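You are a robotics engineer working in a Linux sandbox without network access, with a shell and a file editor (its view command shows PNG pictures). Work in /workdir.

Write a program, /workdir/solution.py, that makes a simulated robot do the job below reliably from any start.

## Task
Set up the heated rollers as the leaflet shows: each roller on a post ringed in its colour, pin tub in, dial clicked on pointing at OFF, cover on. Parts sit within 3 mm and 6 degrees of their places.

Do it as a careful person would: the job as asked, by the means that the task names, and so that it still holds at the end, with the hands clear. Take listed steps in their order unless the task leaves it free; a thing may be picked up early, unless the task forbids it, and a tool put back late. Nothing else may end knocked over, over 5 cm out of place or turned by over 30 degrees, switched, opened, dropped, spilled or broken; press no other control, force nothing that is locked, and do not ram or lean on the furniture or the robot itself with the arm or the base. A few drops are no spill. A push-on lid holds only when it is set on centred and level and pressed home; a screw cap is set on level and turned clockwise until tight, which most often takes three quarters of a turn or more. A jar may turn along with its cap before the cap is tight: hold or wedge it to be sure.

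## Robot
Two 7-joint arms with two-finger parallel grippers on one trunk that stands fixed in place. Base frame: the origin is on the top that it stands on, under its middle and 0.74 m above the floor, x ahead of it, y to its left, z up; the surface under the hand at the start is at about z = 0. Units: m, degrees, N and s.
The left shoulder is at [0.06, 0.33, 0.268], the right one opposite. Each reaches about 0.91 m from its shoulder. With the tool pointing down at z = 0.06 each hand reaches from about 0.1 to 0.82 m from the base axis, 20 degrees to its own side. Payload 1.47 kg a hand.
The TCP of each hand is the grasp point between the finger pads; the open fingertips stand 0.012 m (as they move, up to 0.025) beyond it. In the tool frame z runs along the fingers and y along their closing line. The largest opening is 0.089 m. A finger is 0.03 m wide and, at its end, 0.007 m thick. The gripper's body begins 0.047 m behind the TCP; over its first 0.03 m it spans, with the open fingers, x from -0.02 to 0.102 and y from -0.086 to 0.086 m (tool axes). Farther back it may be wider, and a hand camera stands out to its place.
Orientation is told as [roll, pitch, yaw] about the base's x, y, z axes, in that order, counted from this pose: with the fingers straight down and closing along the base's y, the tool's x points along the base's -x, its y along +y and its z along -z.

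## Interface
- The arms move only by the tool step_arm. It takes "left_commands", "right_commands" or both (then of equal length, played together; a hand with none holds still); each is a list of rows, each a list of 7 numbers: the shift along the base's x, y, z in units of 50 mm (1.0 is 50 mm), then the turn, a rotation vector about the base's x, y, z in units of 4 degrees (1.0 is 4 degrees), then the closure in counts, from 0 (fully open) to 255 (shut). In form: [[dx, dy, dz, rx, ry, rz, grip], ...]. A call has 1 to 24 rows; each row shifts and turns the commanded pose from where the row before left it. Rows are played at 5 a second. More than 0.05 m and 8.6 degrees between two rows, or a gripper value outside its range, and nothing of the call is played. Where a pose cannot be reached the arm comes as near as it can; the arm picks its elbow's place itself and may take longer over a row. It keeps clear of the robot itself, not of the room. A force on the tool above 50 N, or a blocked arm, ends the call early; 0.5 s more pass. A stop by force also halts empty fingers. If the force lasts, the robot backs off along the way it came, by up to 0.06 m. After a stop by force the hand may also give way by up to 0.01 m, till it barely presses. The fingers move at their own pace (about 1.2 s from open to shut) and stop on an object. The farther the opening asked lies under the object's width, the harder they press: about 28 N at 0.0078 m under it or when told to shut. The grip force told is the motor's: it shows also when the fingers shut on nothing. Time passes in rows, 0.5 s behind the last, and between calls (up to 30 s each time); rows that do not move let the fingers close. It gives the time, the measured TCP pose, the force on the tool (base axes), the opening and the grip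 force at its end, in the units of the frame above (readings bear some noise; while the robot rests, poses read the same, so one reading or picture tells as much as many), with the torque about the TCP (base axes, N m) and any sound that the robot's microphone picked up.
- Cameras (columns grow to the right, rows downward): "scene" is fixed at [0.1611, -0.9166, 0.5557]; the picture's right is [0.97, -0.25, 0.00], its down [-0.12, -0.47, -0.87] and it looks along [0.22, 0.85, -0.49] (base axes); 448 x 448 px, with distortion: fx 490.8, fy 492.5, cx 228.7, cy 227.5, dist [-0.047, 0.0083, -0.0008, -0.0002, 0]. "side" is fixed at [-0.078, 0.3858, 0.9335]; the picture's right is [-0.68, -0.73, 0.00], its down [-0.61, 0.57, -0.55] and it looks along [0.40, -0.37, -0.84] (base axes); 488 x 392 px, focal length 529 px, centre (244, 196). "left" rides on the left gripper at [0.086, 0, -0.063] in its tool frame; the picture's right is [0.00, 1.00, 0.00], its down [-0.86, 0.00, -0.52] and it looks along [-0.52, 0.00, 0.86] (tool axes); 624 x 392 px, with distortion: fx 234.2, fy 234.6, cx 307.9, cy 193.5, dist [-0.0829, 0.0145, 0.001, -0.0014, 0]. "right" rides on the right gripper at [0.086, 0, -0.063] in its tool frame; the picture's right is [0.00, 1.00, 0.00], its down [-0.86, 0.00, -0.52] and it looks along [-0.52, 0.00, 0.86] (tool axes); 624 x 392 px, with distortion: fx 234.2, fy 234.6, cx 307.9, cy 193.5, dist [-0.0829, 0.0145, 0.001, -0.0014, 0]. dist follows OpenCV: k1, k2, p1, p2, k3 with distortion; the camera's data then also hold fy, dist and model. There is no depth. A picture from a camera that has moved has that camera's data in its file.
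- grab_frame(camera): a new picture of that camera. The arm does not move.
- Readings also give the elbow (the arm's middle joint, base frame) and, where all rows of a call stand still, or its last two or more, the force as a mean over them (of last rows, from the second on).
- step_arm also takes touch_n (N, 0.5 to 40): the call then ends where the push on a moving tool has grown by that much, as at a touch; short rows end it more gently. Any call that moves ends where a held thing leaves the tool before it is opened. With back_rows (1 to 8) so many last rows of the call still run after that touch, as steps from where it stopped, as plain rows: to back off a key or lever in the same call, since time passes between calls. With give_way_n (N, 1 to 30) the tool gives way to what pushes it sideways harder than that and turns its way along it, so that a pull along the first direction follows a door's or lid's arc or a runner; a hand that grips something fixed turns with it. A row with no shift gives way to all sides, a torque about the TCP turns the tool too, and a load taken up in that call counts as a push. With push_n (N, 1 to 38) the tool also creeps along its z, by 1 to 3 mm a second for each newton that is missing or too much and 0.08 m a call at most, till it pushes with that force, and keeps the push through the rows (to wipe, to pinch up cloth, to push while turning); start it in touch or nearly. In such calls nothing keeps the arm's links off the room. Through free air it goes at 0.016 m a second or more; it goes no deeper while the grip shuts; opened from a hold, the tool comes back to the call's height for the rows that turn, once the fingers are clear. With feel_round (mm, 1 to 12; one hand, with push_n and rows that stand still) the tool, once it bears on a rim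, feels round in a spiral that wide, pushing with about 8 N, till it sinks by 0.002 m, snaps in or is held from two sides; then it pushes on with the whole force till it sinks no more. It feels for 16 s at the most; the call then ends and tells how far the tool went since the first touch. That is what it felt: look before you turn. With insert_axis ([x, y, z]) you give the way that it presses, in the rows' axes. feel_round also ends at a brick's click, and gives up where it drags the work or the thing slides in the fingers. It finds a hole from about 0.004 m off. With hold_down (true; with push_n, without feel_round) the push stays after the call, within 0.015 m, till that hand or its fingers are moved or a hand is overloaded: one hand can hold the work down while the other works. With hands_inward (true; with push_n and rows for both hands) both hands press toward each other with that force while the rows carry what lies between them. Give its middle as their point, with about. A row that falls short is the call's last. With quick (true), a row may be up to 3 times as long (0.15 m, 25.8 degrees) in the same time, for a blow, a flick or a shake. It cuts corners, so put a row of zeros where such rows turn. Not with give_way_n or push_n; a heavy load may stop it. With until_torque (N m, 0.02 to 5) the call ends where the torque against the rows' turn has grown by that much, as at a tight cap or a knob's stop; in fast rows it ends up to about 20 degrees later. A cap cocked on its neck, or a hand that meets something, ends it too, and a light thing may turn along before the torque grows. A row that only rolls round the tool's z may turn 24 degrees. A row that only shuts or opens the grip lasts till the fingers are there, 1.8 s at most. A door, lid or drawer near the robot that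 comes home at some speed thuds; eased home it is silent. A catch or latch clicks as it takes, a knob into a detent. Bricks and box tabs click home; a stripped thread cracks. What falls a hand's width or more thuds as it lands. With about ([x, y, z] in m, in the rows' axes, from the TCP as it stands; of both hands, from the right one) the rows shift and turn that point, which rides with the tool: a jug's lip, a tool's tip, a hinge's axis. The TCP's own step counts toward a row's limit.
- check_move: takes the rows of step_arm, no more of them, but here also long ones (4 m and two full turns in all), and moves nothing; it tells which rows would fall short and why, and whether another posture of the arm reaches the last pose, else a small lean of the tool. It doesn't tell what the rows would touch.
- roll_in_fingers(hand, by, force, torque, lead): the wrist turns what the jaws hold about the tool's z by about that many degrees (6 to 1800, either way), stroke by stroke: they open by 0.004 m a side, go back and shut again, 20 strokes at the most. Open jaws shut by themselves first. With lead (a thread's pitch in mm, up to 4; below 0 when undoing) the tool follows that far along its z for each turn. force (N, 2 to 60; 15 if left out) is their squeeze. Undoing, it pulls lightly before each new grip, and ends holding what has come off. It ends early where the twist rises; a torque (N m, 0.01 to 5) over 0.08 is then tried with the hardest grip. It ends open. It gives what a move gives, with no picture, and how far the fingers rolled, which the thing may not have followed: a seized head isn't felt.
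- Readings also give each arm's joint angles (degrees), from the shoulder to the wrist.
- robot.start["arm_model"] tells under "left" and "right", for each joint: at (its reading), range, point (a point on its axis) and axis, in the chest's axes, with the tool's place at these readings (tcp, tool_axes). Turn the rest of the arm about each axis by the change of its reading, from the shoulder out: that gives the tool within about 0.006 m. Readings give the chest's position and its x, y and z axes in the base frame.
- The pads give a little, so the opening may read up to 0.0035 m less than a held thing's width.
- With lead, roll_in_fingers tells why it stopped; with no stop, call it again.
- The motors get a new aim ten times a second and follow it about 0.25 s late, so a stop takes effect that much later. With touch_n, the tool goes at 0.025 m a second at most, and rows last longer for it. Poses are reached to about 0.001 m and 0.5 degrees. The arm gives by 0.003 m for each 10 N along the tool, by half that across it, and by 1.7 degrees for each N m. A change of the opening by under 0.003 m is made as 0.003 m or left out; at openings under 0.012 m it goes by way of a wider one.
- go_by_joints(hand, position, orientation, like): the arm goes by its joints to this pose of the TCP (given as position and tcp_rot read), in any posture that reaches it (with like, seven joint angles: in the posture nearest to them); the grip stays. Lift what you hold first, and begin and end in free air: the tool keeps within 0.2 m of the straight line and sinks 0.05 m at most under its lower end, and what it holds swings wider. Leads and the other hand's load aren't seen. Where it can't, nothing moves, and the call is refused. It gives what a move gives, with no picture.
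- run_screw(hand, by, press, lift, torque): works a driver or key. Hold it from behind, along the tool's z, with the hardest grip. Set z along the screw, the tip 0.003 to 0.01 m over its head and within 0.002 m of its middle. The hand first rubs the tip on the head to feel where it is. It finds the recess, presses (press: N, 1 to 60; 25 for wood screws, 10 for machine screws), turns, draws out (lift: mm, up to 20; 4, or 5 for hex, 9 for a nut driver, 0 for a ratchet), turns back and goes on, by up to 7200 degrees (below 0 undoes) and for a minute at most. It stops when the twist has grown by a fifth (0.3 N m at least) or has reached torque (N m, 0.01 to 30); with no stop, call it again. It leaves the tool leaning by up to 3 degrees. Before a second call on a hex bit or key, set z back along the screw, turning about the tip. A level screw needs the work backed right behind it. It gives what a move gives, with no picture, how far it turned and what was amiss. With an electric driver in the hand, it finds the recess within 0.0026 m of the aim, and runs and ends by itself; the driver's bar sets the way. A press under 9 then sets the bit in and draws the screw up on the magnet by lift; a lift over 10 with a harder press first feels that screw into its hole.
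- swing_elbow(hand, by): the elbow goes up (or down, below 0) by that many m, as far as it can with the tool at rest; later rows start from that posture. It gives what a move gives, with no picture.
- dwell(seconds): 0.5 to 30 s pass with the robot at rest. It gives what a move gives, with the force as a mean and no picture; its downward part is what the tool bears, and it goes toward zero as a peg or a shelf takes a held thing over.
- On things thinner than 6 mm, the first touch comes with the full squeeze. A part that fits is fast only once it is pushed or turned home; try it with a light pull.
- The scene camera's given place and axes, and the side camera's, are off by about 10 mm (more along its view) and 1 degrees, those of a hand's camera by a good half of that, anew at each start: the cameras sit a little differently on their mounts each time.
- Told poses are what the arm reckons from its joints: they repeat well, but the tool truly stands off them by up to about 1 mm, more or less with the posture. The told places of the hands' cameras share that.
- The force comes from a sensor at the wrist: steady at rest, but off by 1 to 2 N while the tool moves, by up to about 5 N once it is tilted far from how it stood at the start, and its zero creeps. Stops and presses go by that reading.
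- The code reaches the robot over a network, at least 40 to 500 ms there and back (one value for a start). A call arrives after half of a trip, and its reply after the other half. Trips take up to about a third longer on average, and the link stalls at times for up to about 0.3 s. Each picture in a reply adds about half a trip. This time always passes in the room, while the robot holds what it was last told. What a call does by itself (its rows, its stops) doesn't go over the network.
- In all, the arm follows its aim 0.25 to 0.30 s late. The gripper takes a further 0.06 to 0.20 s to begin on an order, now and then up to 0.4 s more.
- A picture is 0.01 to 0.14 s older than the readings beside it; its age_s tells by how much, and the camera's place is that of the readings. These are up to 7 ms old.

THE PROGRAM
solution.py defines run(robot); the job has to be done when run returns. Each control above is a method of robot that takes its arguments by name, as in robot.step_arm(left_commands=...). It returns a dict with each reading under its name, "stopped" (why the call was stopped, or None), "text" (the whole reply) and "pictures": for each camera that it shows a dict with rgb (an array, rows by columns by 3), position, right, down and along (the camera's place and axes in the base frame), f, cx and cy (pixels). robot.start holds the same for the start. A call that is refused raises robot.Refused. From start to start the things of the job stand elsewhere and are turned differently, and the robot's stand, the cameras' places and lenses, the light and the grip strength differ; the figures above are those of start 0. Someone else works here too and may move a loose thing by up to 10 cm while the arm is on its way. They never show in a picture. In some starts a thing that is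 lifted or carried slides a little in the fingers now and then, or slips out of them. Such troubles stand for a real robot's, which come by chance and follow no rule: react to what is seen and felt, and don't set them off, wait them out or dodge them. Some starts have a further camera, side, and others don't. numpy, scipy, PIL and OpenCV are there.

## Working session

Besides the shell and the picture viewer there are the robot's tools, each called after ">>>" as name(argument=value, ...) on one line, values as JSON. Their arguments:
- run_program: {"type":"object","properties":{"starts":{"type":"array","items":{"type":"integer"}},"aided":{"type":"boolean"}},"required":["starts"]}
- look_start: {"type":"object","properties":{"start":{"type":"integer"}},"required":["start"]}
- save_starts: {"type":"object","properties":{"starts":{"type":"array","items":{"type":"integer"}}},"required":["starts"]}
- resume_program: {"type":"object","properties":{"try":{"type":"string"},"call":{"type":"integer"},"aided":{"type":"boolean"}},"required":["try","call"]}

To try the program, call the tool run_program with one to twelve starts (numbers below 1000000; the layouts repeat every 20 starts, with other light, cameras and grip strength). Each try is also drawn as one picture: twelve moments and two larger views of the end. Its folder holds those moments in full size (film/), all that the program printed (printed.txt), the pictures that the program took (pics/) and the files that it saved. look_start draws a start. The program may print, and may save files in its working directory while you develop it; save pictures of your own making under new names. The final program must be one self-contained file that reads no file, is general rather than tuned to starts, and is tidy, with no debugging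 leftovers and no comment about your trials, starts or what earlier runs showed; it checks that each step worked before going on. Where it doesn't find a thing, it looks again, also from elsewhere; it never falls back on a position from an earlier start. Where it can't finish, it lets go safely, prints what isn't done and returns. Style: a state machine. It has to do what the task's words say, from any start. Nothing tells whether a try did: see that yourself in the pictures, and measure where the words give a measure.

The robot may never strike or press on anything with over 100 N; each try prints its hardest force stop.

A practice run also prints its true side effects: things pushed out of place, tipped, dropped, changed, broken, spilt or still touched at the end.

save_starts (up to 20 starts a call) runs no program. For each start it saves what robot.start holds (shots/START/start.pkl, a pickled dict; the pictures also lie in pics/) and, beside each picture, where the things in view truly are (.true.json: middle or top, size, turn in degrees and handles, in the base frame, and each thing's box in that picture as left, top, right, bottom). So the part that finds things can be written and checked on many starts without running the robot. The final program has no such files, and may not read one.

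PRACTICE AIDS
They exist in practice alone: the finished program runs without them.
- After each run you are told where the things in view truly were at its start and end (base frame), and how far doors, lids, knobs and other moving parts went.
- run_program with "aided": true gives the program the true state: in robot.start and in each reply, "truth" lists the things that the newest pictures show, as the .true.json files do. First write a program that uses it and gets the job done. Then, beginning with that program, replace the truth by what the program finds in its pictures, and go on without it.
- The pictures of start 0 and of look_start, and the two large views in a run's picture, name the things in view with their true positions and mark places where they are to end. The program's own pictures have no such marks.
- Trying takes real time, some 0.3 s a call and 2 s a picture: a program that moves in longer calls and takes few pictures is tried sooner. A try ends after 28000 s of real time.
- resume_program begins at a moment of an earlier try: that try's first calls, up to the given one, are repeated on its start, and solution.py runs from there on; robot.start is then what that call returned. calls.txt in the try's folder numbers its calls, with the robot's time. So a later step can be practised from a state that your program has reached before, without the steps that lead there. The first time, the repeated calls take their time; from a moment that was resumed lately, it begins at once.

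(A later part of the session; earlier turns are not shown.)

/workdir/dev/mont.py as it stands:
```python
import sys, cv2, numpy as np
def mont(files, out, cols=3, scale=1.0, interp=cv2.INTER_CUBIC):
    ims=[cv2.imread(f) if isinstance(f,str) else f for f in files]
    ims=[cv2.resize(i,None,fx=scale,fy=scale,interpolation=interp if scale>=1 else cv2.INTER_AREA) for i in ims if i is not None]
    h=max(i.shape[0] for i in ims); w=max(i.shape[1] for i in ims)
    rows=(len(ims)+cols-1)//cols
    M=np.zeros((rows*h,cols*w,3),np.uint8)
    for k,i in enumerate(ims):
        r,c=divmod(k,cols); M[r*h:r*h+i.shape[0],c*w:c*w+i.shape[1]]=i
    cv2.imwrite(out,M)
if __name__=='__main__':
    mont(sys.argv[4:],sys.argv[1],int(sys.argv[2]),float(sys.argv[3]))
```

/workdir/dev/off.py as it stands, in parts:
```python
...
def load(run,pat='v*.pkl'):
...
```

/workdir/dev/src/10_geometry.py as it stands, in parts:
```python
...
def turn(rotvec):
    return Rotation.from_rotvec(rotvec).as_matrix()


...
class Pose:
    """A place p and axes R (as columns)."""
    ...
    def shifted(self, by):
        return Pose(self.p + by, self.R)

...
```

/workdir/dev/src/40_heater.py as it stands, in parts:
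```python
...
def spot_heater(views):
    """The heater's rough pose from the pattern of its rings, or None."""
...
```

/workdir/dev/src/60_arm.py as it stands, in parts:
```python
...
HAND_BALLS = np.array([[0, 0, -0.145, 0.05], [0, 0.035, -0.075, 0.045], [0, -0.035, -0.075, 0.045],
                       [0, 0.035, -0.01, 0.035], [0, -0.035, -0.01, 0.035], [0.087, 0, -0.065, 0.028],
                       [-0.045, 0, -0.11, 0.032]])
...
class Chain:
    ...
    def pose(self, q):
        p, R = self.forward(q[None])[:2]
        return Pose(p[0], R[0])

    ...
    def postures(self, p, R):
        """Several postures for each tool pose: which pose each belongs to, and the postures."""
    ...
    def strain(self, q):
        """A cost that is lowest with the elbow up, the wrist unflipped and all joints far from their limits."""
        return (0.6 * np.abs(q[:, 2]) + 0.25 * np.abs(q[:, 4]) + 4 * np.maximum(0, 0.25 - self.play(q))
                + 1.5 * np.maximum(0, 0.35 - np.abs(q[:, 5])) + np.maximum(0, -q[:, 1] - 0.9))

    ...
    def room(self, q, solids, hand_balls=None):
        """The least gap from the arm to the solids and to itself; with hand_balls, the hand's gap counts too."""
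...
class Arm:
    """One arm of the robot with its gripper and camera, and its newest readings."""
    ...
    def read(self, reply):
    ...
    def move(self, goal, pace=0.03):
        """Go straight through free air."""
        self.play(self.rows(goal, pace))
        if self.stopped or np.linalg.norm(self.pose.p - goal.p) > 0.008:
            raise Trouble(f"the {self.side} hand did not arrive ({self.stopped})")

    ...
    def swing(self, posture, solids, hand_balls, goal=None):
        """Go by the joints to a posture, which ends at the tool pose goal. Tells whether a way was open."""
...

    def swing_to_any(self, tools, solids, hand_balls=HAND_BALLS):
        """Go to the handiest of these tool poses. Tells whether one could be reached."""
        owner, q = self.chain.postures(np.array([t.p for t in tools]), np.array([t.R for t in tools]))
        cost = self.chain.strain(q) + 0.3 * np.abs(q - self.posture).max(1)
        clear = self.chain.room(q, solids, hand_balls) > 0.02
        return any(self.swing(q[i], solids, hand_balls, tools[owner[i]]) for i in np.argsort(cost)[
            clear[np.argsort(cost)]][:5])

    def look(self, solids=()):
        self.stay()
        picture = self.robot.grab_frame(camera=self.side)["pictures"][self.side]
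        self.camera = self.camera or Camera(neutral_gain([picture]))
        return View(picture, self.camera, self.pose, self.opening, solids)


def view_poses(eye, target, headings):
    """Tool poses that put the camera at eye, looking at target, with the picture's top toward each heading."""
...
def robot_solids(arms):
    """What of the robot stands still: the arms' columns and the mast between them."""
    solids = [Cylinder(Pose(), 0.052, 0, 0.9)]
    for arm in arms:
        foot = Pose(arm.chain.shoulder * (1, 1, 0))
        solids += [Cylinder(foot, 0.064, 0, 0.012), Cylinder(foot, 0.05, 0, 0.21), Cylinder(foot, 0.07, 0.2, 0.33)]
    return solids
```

View /workdir/view/a.png

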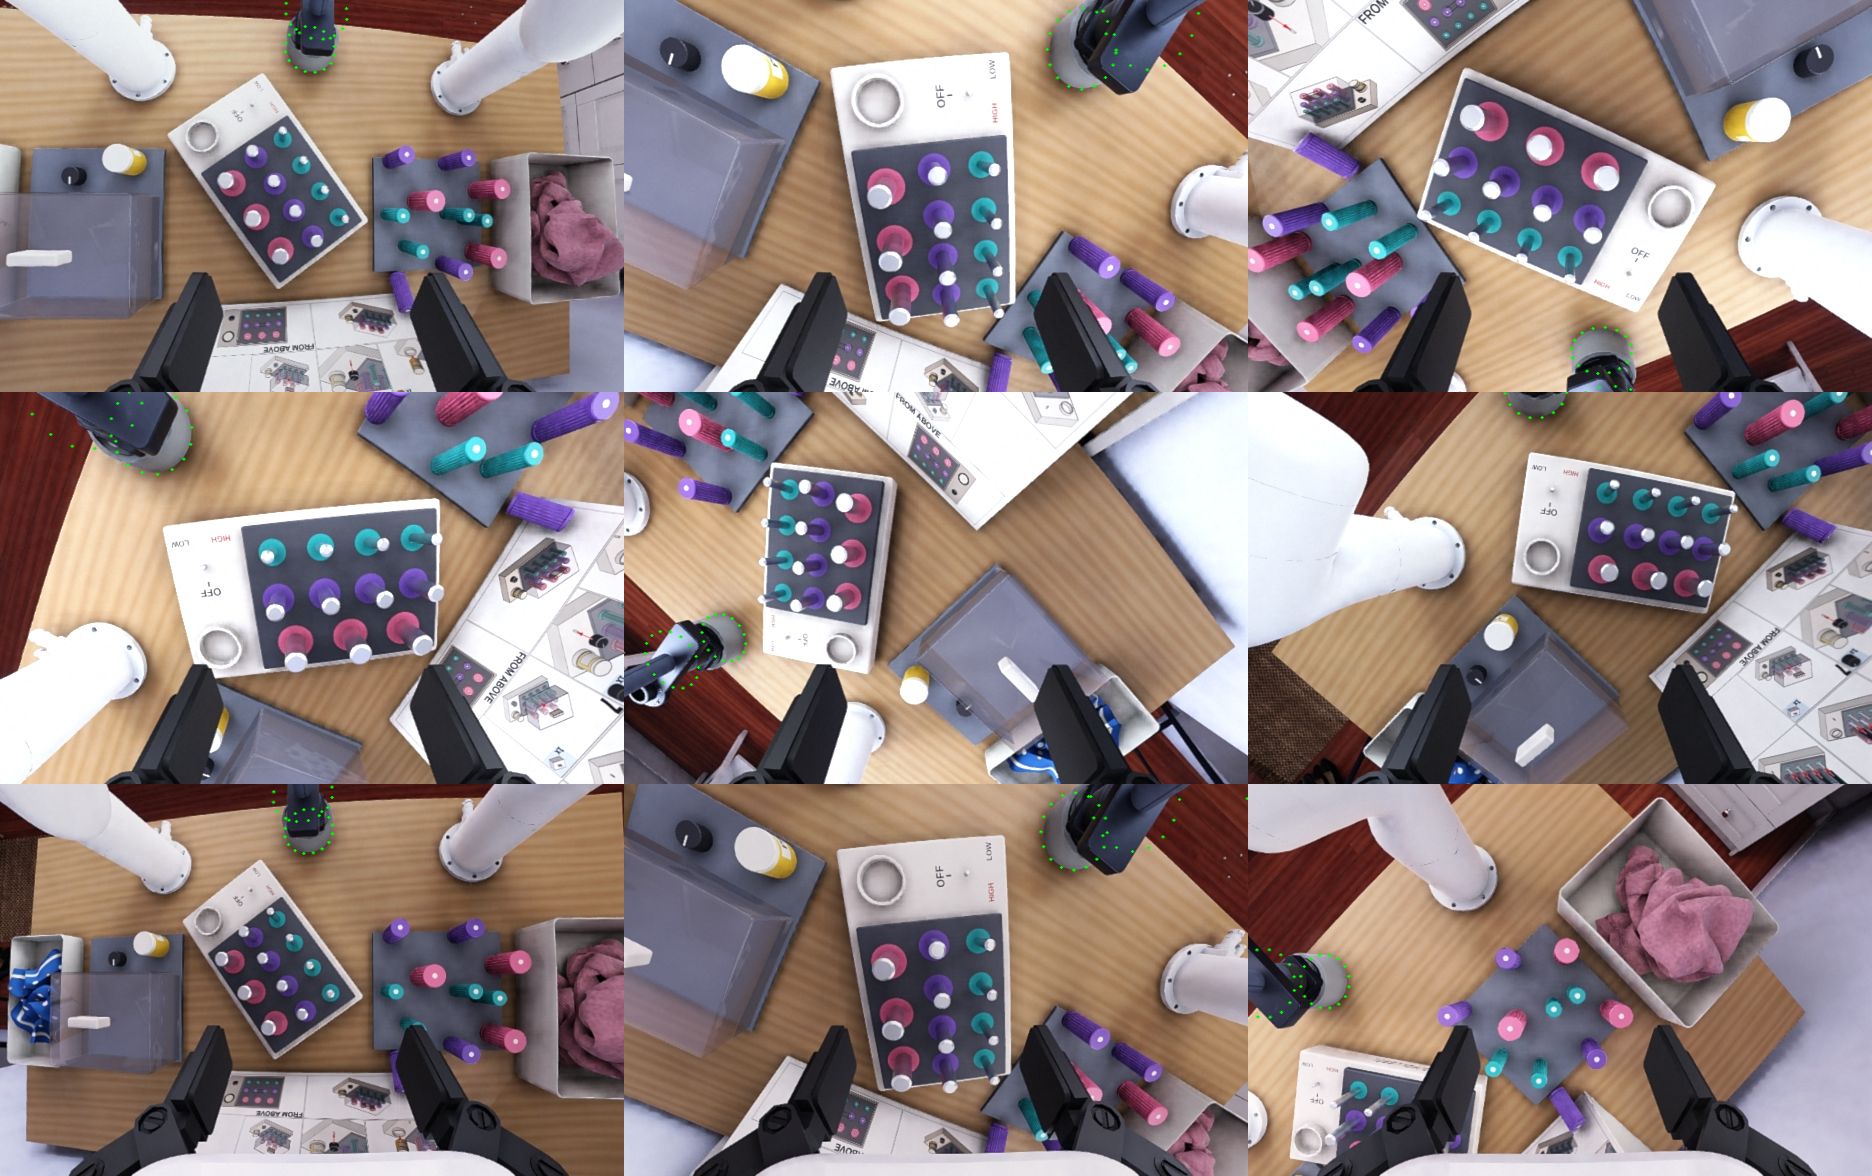

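```bash
cd /workdir/dev; sed -i 's/solids = \[Cylinder(Pose(), 0.052, 0, 0.9)\]/solids = [Cylinder(Pose(), 0.065, 0, 0.9)]/' src/60_arm.py
python3 - <<'EOF'
s=open('/workdir/dev/src/60_arm.py').read()
a=s.index("    def swing_to_any"); b=s.index("    def look(self")
s=s[:a]+'''    def swing_to_any(self, tools, solids, hand_balls=HAND_BALLS):
        """Go to the handiest of these tool poses. Tells whether one could be reached."""
        p, R = np.array([tool.p for tool in tools]), np.array([tool.R for tool in tools])
        owner, q = self.chain.postures(p, R)
        if not len(q):
            return False
        cost = self.chain.strain(q) + 0.3 * np.abs(q - self.posture).max(1) + 3 * (1 + R[owner, 2, 2])
        cost[self.chain.room(q, solids, hand_balls) < 0.02] = np.inf
        best = np.unique(cost.round(3), return_index=True)[1][:5]
        return any(self.swing(q[i], solids, hand_balls, tools[owner[i]]) for i in best if cost[i] < np.inf)

'''+s[b:]
open('/workdir/dev/src/60_arm.py','w').write(s)
EOF
cat > build.py <<'EOF'
import sys,glob
out=''.join(open(f).read() for f in sorted(glob.glob('/workdir/dev/src/*.py'))).rstrip()+'\n'
for extra in sys.argv[1:]: out+='\n\n'+open('/workdir/dev/'+extra).read()
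open('/workdir/solution.py','w').write(out); compile(out,'solution.py','exec'); print(len(out.splitlines()),'lines')
EOF
cat > debug.py <<'EOF'
import pickle, time, sys, traceback
_log=open('log.txt','w'); _n=[0]; _clock=[0.0]
np.set_printoptions(precision=4,suppress=True,linewidth=200)
def log(*a):
    print('[%.0f]'%_clock[0],*a,file=_log,flush=True)
_look=Arm.look
def look(self,*a,**k):
    v=_look(self,*a,**k); _n[0]+=1
    pic=dict(rgb=v.rgb,position=v.told.p,right=v.told.R[:,0],down=v.told.R[:,1],along=v.told.R[:,2],f=v.focal[0],fy=v.focal[1],cx=v.centre[0],cy=v.centre[1],dist=v.dist)
    pickle.dump(dict(pic=pic,side=self.side,tool=(v.tool.p,v.tool.R),opening=v.opening,posture=self.posture,correction=v.camera.correction),open('w%03d.pkl'%_n[0],'wb'))
    log('LOOK',_n[0],self.side,sys._getframe(1).f_code.co_name); return v
Arm.look=look
class Spy:
    def __init__(s,r): s._r=r; s.start=r.start; s.Refused=r.Refused
    def __getattr__(s,name):
        f=getattr(s._r,name)
        def call(**k):
            try: r=f(**k)
            except s.Refused as e: log('REFUSED',name,k if name=='go_by_joints' else '',e); raise
            _clock[0]=r.get('clock',_clock[0])
            side=k.get('hand') or ('left' if 'left_commands' in k else 'right')
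            if name=='check_move':
                if any('short' in x for x in r): log('check',r['text'][:300])
            elif name!='grab_frame':
                rows=k.get(side+'_commands',[]); o={a:b for a,b in k.items() if a not in(side+'_commands','hand','position','orientation','like')}
                extra={a:b for a,b in r.items() if not a.startswith(('left_','right_','chest','head')) and a not in('text','pictures','truth','clock','stopped','stops so far') and 'allow' not in a}
                if name=='go_by_joints': extra['like_off']=round(float(np.abs(np.array(k['like'])-r[side+'_joint angles']).max()),1)
                if name=='go_by_joints' or np.abs(np.array(rows)[:,:6]).max()>0 or o or extra or rows[0][6]!=getattr(Spy,'g',0):
                    log(' ',name[:4],side[0],len(rows),o or '',r[side+'_position'],r[side+'_tcp_rot'],'F',r[side+'_contact_force'],'w',r[side+'_gripper_width'],np.round(r[side+'_joint angles']).astype(int).tolist() if name=='go_by_joints' else '',r['stopped'] or '',extra or '')
                if rows: Spy.g=rows[0][6]
            return r
        return call
EOF
cat > probe_survey.py <<'EOF'
def run(robot):
    robot=Spy(robot)
    arms={s:Arm(robot,s) for s in('left','right')}
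    base=robot_solids(arms.values())+[Box(Pose(),(-1,-1,-1),(1,1,0.16)),Box(Pose(),(0.57,-0.4,0),(0.7,0.4,0.265)),Box(Pose(),(0.7,-1,0),(1,1,1))]
    def solids(a): return base+arms['left' if a.side=='right' else 'right'].solids()
    def park(a):
        s=np.sign(a.chain.shoulder[1])
        log('park',a.swing_to_any([Pose((0.33,s*0.55,0.36),turn(UP*k*np.pi/4)@TOOL_DOWN) for k in range(8)],solids(a)))
    def look(a,eye,target,headings=np.radians(np.arange(0,360,30))):
        if a.swing_to_any(view_poses(eye,target,headings),solids(a)): return [a.look()]
        log('NO WAY',eye); print('no way',eye); return []
    for a in arms.values():
        if a.pose.p[2]<0.33: a.move(a.pose.shifted(UP*(0.33-a.pose.p[2])))
    park(arms['left'])
    for a in (arms['right'],arms['left']):
        s=np.sign(a.chain.shoulder[1])
        V=look(a,(0.33,0.05*s,0.46),(0.31,0,0),np.radians([180,170,190,0]))
        H=spot_heater(V)
        for ang in np.radians(s*(135+90*np.arange(4))):
            d=np.array([np.cos(ang),np.sin(ang),0])
            V+=look(a,H.p+0.07*d+UP*0.33,H.p+UP*0.04,ang+np.radians([0,-15,15,-30,30]))
        C=np.array([0.33,0.3*s,0])
        for dx,dy in((-1,-1),(1,-1),(1,1),(-1,1)):
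            off=np.array([0.12*dx,0.17*dy*s,0])
            V+=look(a,C+off+UP*0.40,C+0.3*off)
        if a.side=='right': park(a)
EOF
python3 build.py debug.py probe_survey.py
```

```text
913 lines
```

>>> run_program(starts=[1,3,4])

```text
start 1: the program ran to its end; ended at 101 s after 58 calls; force stops 0; side effects: none; picture: runs/005_start1/film.png
truly, at the start (base frame, m): roller heater middle [0.343, -0.087, 0.051], turned -87.0 degrees; pink hair roller middle [0.422, 0.35, 0.042], turned -90.0 degrees; pink hair roller middle [0.312, 0.226, 0.042], turned -134.0 degrees; pink hair roller middle [0.285, 0.36, 0.042], turned 35.0 degrees; purple hair roller middle [0.43, 0.256, 0.042], turned 107.0 degrees; purple hair roller middle [0.404, 0.131, 0.042], turned 30.0 degrees; purple hair roller middle [0.258, 0.284, 0.042], turned -90.0 degrees; purple hair roller middle [0.239, 0.176, 0.042], turned 125.0 degrees; teal hair roller middle [0.42, 0.197, 0.042], turned -171.0 degrees; teal hair roller middle [0.36, 0.346, 0.042], turned -19.0 degrees; teal hair roller middle [0.32, 0.103, 0.033], turned 115.0 degrees; teal hair roller middle [0.376, 0.265, 0.042], turned -80.0 degrees; pin tub middle [0.245, -0.331, 0.033], turned -90.0 degrees; roller cover middle [0.399, -0.401, 0.065], turned -90.0 degrees; heat dial middle [0.266, -0.447, 0.017], turned 161.0 degrees; pink t-shirt middle [0.387, 0.531, 0.047], its own corners (two of the hem, then the upper outer ends) [[0.379, 0.625, 0.008], [0.407, 0.521, 0.006], [0.258, 0.611, 0.016], [0.447, 0.6, 0.005]], the middle of its top edge [0.355, 0.421, 0.008], 12% lying open
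truly, at the end (base frame, m): roller heater middle [0.343, -0.087, 0.051], turned -87.0 degrees; pink hair roller middle [0.422, 0.35, 0.042], turned -90.0 degrees; pink hair roller middle [0.312, 0.226, 0.042], turned -134.0 degrees; pink hair roller middle [0.285, 0.36, 0.042], turned 35.0 degrees; purple hair roller middle [0.43, 0.256, 0.042], turned 107.0 degrees; purple hair roller middle [0.404, 0.131, 0.042], turned 30.0 degrees; purple hair roller middle [0.258, 0.284, 0.042], turned -90.0 degrees; purple hair roller middle [0.239, 0.176, 0.042], turned 125.0 degrees; teal hair roller middle [0.42, 0.197, 0.042], turned -171.0 degrees; teal hair roller middle [0.36, 0.346, 0.042], turned -19.0 degrees; teal hair roller middle [0.32, 0.103, 0.033], turned 115.0 degrees; teal hair roller middle [0.376, 0.265, 0.042], turned -80.0 degrees; pin tub middle [0.245, -0.331, 0.033], turned -90.0 degrees; roller cover middle [0.399, -0.401, 0.065], turned -90.0 degrees; heat dial middle [0.266, -0.447, 0.017], turned 161.0 degrees; pink t-shirt middle [0.387, 0.531, 0.047], its own corners (two of the hem, then the upper outer ends) [[0.379, 0.625, 0.008], [0.407, 0.521, 0.006], [0.258, 0.611, 0.016], [0.447, 0.6, 0.005]], the middle of its top edge [0.355, 0.421, 0.008], 12% lying open

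start 3: the program ran to its end; ended at 100 s after 58 calls; force stops 0; side effects: none; picture: runs/005_start3/film.png
truly, at the start (base frame, m): roller heater middle [0.262, -0.154, 0.051], turned -4.0 degrees; pink hair roller middle [0.422, 0.25, 0.042], turned -90.0 degrees; pink hair roller middle [0.362, 0.144, 0.042], turned 2.0 degrees; pink hair roller middle [0.178, 0.252, 0.019], turned -91.0 degrees; purple hair roller middle [0.422, 0.184, 0.042], turned -90.0 degrees; purple hair roller middle [0.387, 0.051, 0.042], turned -67.0 degrees; purple hair roller middle [0.258, 0.184, 0.042], turned -90.0 degrees; purple hair roller middle [0.261, 0.071, 0.042], turned 3.0 degrees; teal hair roller middle [0.412, 0.137, 0.042], turned 75.0 degrees; teal hair roller middle [0.33, 0.261, 0.042], turned -41.0 degrees; teal hair roller middle [0.32, 0.05, 0.042], turned 31.0 degrees; teal hair roller middle [0.348, 0.208, 0.042], turned 147.0 degrees; pin tub middle [0.243, -0.457, 0.033], turned -168.0 degrees; roller cover middle [0.399, -0.501, 0.065], turned -90.0 degrees; heat dial middle [0.267, -0.56, 0.017], turned -56.0 degrees; roller board middle [0.34, 0.151, 0.004], turned -90.0 degrees
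truly, at the end (base frame, m): roller heater middle [0.262, -0.154, 0.051], turned -4.0 degrees; pink hair roller middle [0.422, 0.25, 0.042], turned -90.0 degrees; pink hair roller middle [0.362, 0.144, 0.042], turned 2.0 degrees; pink hair roller middle [0.178, 0.252, 0.019], turned -91.0 degrees; purple hair roller middle [0.422, 0.184, 0.042], turned -90.0 degrees; purple hair roller middle [0.387, 0.051, 0.042], turned -67.0 degrees; purple hair roller middle [0.258, 0.184, 0.042], turned -90.0 degrees; purple hair roller middle [0.261, 0.071, 0.042], turned 3.0 degrees; teal hair roller middle [0.412, 0.137, 0.042], turned 75.0 degrees; teal hair roller middle [0.33, 0.261, 0.042], turned -41.0 degrees; teal hair roller middle [0.32, 0.05, 0.042], turned 31.0 degrees; teal hair roller middle [0.348, 0.208, 0.042], turned 147.0 degrees; pin tub middle [0.243, -0.457, 0.033], turned -168.0 degrees; roller cover middle [0.399, -0.501, 0.065], turned -90.0 degrees; heat dial middle [0.267, -0.56, 0.017], turned -56.0 degrees; pink t-shirt middle [0.388, 0.431, 0.048], its own corners (two of the hem, then the upper outer ends) [[0.38, 0.525, 0.008], [0.407, 0.421, 0.006], [0.259, 0.511, 0.016], [0.448, 0.5, 0.005]], the middle of its top edge [0.355, 0.32, 0.008], 12% lying open

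start 4: the program ran to its end; ended at 71 s after 57 calls; force stops 0; side effects: none; picture: runs/005_start4/film.png
truly, at the start (base frame, m): roller heater middle [0.275, -0.138, 0.051], turned 0.0 degrees; pink hair roller middle [0.499, 0.291, 0.019], turned 88.0 degrees; pink hair roller middle [0.322, 0.182, 0.042], turned -37.0 degrees; pink hair roller middle [0.189, 0.281, 0.019], turned -84.0 degrees; purple hair roller middle [0.392, 0.241, 0.042], turned 44.0 degrees; purple hair roller middle [0.422, 0.102, 0.042], turned -90.0 degrees; purple hair roller middle [0.258, 0.234, 0.042], turned -90.0 degrees; purple hair roller middle [0.167, 0.09, 0.034], turned -83.0 degrees; teal hair roller middle [0.399, 0.178, 0.042], turned -113.0 degrees; teal hair roller middle [0.324, 0.301, 0.042], turned -130.0 degrees; teal hair roller middle [0.356, 0.083, 0.042], turned 123.0 degrees; teal hair roller middle [0.31, 0.252, 0.042], turned 100.0 degrees; pin tub middle [0.244, -0.396, 0.033], turned -172.0 degrees; roller cover middle [0.399, -0.451, 0.065], turned -90.0 degrees; heat dial middle [0.236, -0.555, 0.017], turned 116.0 degrees; roller set leaflet middle [0.595, -0.06, 0.133], turned -96.0 degrees
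truly, at the end (base frame, m): roller heater middle [0.275, -0.138, 0.051], turned 0.0 degrees; pink hair roller middle [0.499, 0.291, 0.019], turned 88.0 degrees; pink hair roller middle [0.322, 0.182, 0.042], turned -37.0 degrees; pink hair roller middle [0.189, 0.281, 0.019], turned -84.0 degrees; purple hair roller middle [0.392, 0.241, 0.042], turned 44.0 degrees; purple hair roller middle [0.422, 0.102, 0.042], turned -90.0 degrees; purple hair roller middle [0.258, 0.234, 0.042], turned -90.0 degrees; purple hair roller middle [0.167, 0.09, 0.034], turned -83.0 degrees; teal hair roller middle [0.399, 0.178, 0.042], turned -113.0 degrees; teal hair roller middle [0.324, 0.301, 0.042], turned -130.0 degrees; teal hair roller middle [0.356, 0.083, 0.042], turned 123.0 degrees; teal hair roller middle [0.31, 0.252, 0.042], turned 100.0 degrees; pin tub middle [0.244, -0.396, 0.033], turned -172.0 degrees; roller cover middle [0.399, -0.451, 0.065], turned -90.0 degrees; heat dial middle [0.236, -0.555, 0.017], turned 116.0 degrees; pink t-shirt middle [0.388, 0.481, 0.048], its own corners (two of the hem, then the upper outer ends) [[0.38, 0.575, 0.008], [0.407, 0.471, 0.006], [0.259, 0.561, 0.016], [0.448, 0.55, 0.005]], the middle of its top edge [0.356, 0.37, 0.008], 12% lying open
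```

```bash
cd /workdir; grep -v LOOK runs/005_start1/log.txt | cut -c1-190; python3 - <<'EOF'
import pickle,glob,sys
sys.path.insert(0,'dev')
from mont import mont
mont([pickle.load(open(f,'rb'))['pic']['rgb'][...,::-1] for f in sorted(glob.glob('runs/005_start4/w*.pkl'))],'view/a.png',5,0.6)
EOF
```

```text
[1]   step l 2  [0.271, 0.67, 0.3297] [0.1, -0.1, 0.1] F [0.0, -0.1, 0.0] w 0.0889   
[2]   step r 1  [0.3804, -0.0912, 0.3296] [0.0, 0.0, 0.0] F [0.2, 0.2, 0.0] w 0.0889   
[4]   go_b l 0  [0.3299, 0.5495, 0.3603] [0.1, 0.0, 0.0] F [-0.1, 0.0, -0.2] w 0.0889 [-40, -25, 1, 119, 0, 86, 141]  {'like_off': 0.6}
[4] park True
[6]   go_b r 0  [0.3668, -0.039, 0.3611] [7.2, 33.2, 4.0] F [0.0, 0.3, -0.4] w 0.0889 [32, 10, -2, 85, 22, 111, -148]  {'like_off': 1.9}
[12]   go_b r 0  [0.3435, -0.1115, 0.2423] [7.2, 19.1, 17.3] F [0.0, 0.3, 0.0] w 0.0889 [94, -17, -58, 123, -1, 82, -157]  {'like_off': 2.5}
[17]   go_b r 0  [0.3393, -0.074, 0.2442] [-3.8, 17.8, -31.3] F [0.3, 0.2, 0.1] w 0.0889 [35, -10, -1, 124, 15, 77, -120]  {'like_off': 1.0}
[21]   go_b r 0  [0.3619, -0.0943, 0.2421] [-7.4, 19.1, -107.4] F [0.1, 0.2, 0.0] w 0.0889 [28, -24, 0, 142, 23, 56, -57]  {'like_off': 0.6}
[27]   go_b r 0  [0.3321, -0.1113, 0.2431] [-7.4, 19.0, 162.6] F [-0.1, 0.2, 0.0] w 0.0889 [44, -37, 2, 152, -16, 50, 70]  {'like_off': 2.2}
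[33]   go_b r 0  [0.2485, -0.1912, 0.3217] [1.9, 11.4, -59.7] F [0.4, 0.2, 0.1] w 0.0889 [24, -51, 0, 142, 12, 88, -96]  {'like_off': 1.0}
[37]   go_b r 0  [0.4118, -0.1912, 0.3209] [-2.1, 11.2, -120.4] F [0.0, -0.4, 0.3] w 0.0889 [16, -26, 0, 128, 10, 71, -46]  {'like_off': 0.3}
[42]   go_b r 0  [0.3956, -0.4254, 0.3201] [-9.1, 13.0, 147.8] F [0.2, -0.1, 0.1] w 0.0889 [-18, -38, -1, 139, 6, 64, 10]  {'like_off': 1.3}
[47]   go_b r 0  [0.2483, -0.409, 0.3213] [-1.8, 11.2, 59.7] F [0.5, -0.1, -0.2] w 0.0889 [-11, -54, 1, 143, -10, 93, 109]  {'like_off': 2.1}
[51]   go_b r 0  [0.3304, -0.5494, 0.3598] [0.1, -0.1, 45.0] F [0.2, 0.1, 0.0] w 0.0889 [-39, -25, 0, 119, 0, 86, 96]  {'like_off': 0.4}
[51] park True
[55]   go_b l 0  [0.2847, 0.0398, 0.3638] [7.1, 28.5, -176.5] F [-0.2, 0.1, -0.3] w 0.0889 [66, -37, 0, 135, -26, 66, 75]  {'like_off': 0.2}
[64]   go_b l 0  [0.3521, -0.0601, 0.243] [-7.4, 19.1, -17.6] F [0.2, -0.2, -0.2] w 0.0889 [46, 13, 0, 98, 16, 83, -154]  {'like_off': 0.5}
[68]   go_b l 0  [0.3521, -0.108, 0.2429] [7.3, 19.2, 17.7] F [0.2, -0.4, 0.1] w 0.0889 [48, 22, 3, 85, 14, 88, -116]  {'like_off': 2.6}
[73]   go_b l 0  [0.3695, -0.0772, 0.2426] [7.4, 19.1, 107.5] F [-0.3, -0.3, 0.1] w 0.0889 [50, -2, -2, 122, 20, 48, -38]  {'like_off': 2.0}
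[78]   go_b l 0  [0.3402, -0.06, 0.2422] [7.3, 19.1, -162.7] F [-0.1, 0.2, 0.0] w 0.0889 [58, -6, 3, 126, -22, 51, 89]  {'like_off': 3.0}
[85]   go_b l 0  [0.2485, 0.191, 0.3221] [-2.0, 11.3, 59.7] F [0.0, 0.2, 0.1] w 0.0889 [24, -51, 0, 142, 12, 88, -96]  {'like_off': 0.7}
[90]   go_b l 0  [0.4118, 0.1914, 0.3213] [2.0, 11.2, 120.5] F [-0.2, -0.1, -0.3] w 0.0889 [16, -26, 0, 128, 10, 71, -46]  {'like_off': 0.2}
[94]   go_b l 0  [0.3952, 0.4255, 0.3199] [9.2, 12.9, -148.0] F [-0.2, 0.0, -0.3] w 0.0889 [-18, -38, -1, 139, 6, 64, 10]  {'like_off': 1.1}
[99]   go_b l 0  [0.248, 0.4091, 0.3217] [1.8, 11.0, -59.8] F [0.1, 0.1, -0.3] w 0.0889 [-11, -55, 1, 143, -10, 93, 109]  {'like_off': 2.3}
```

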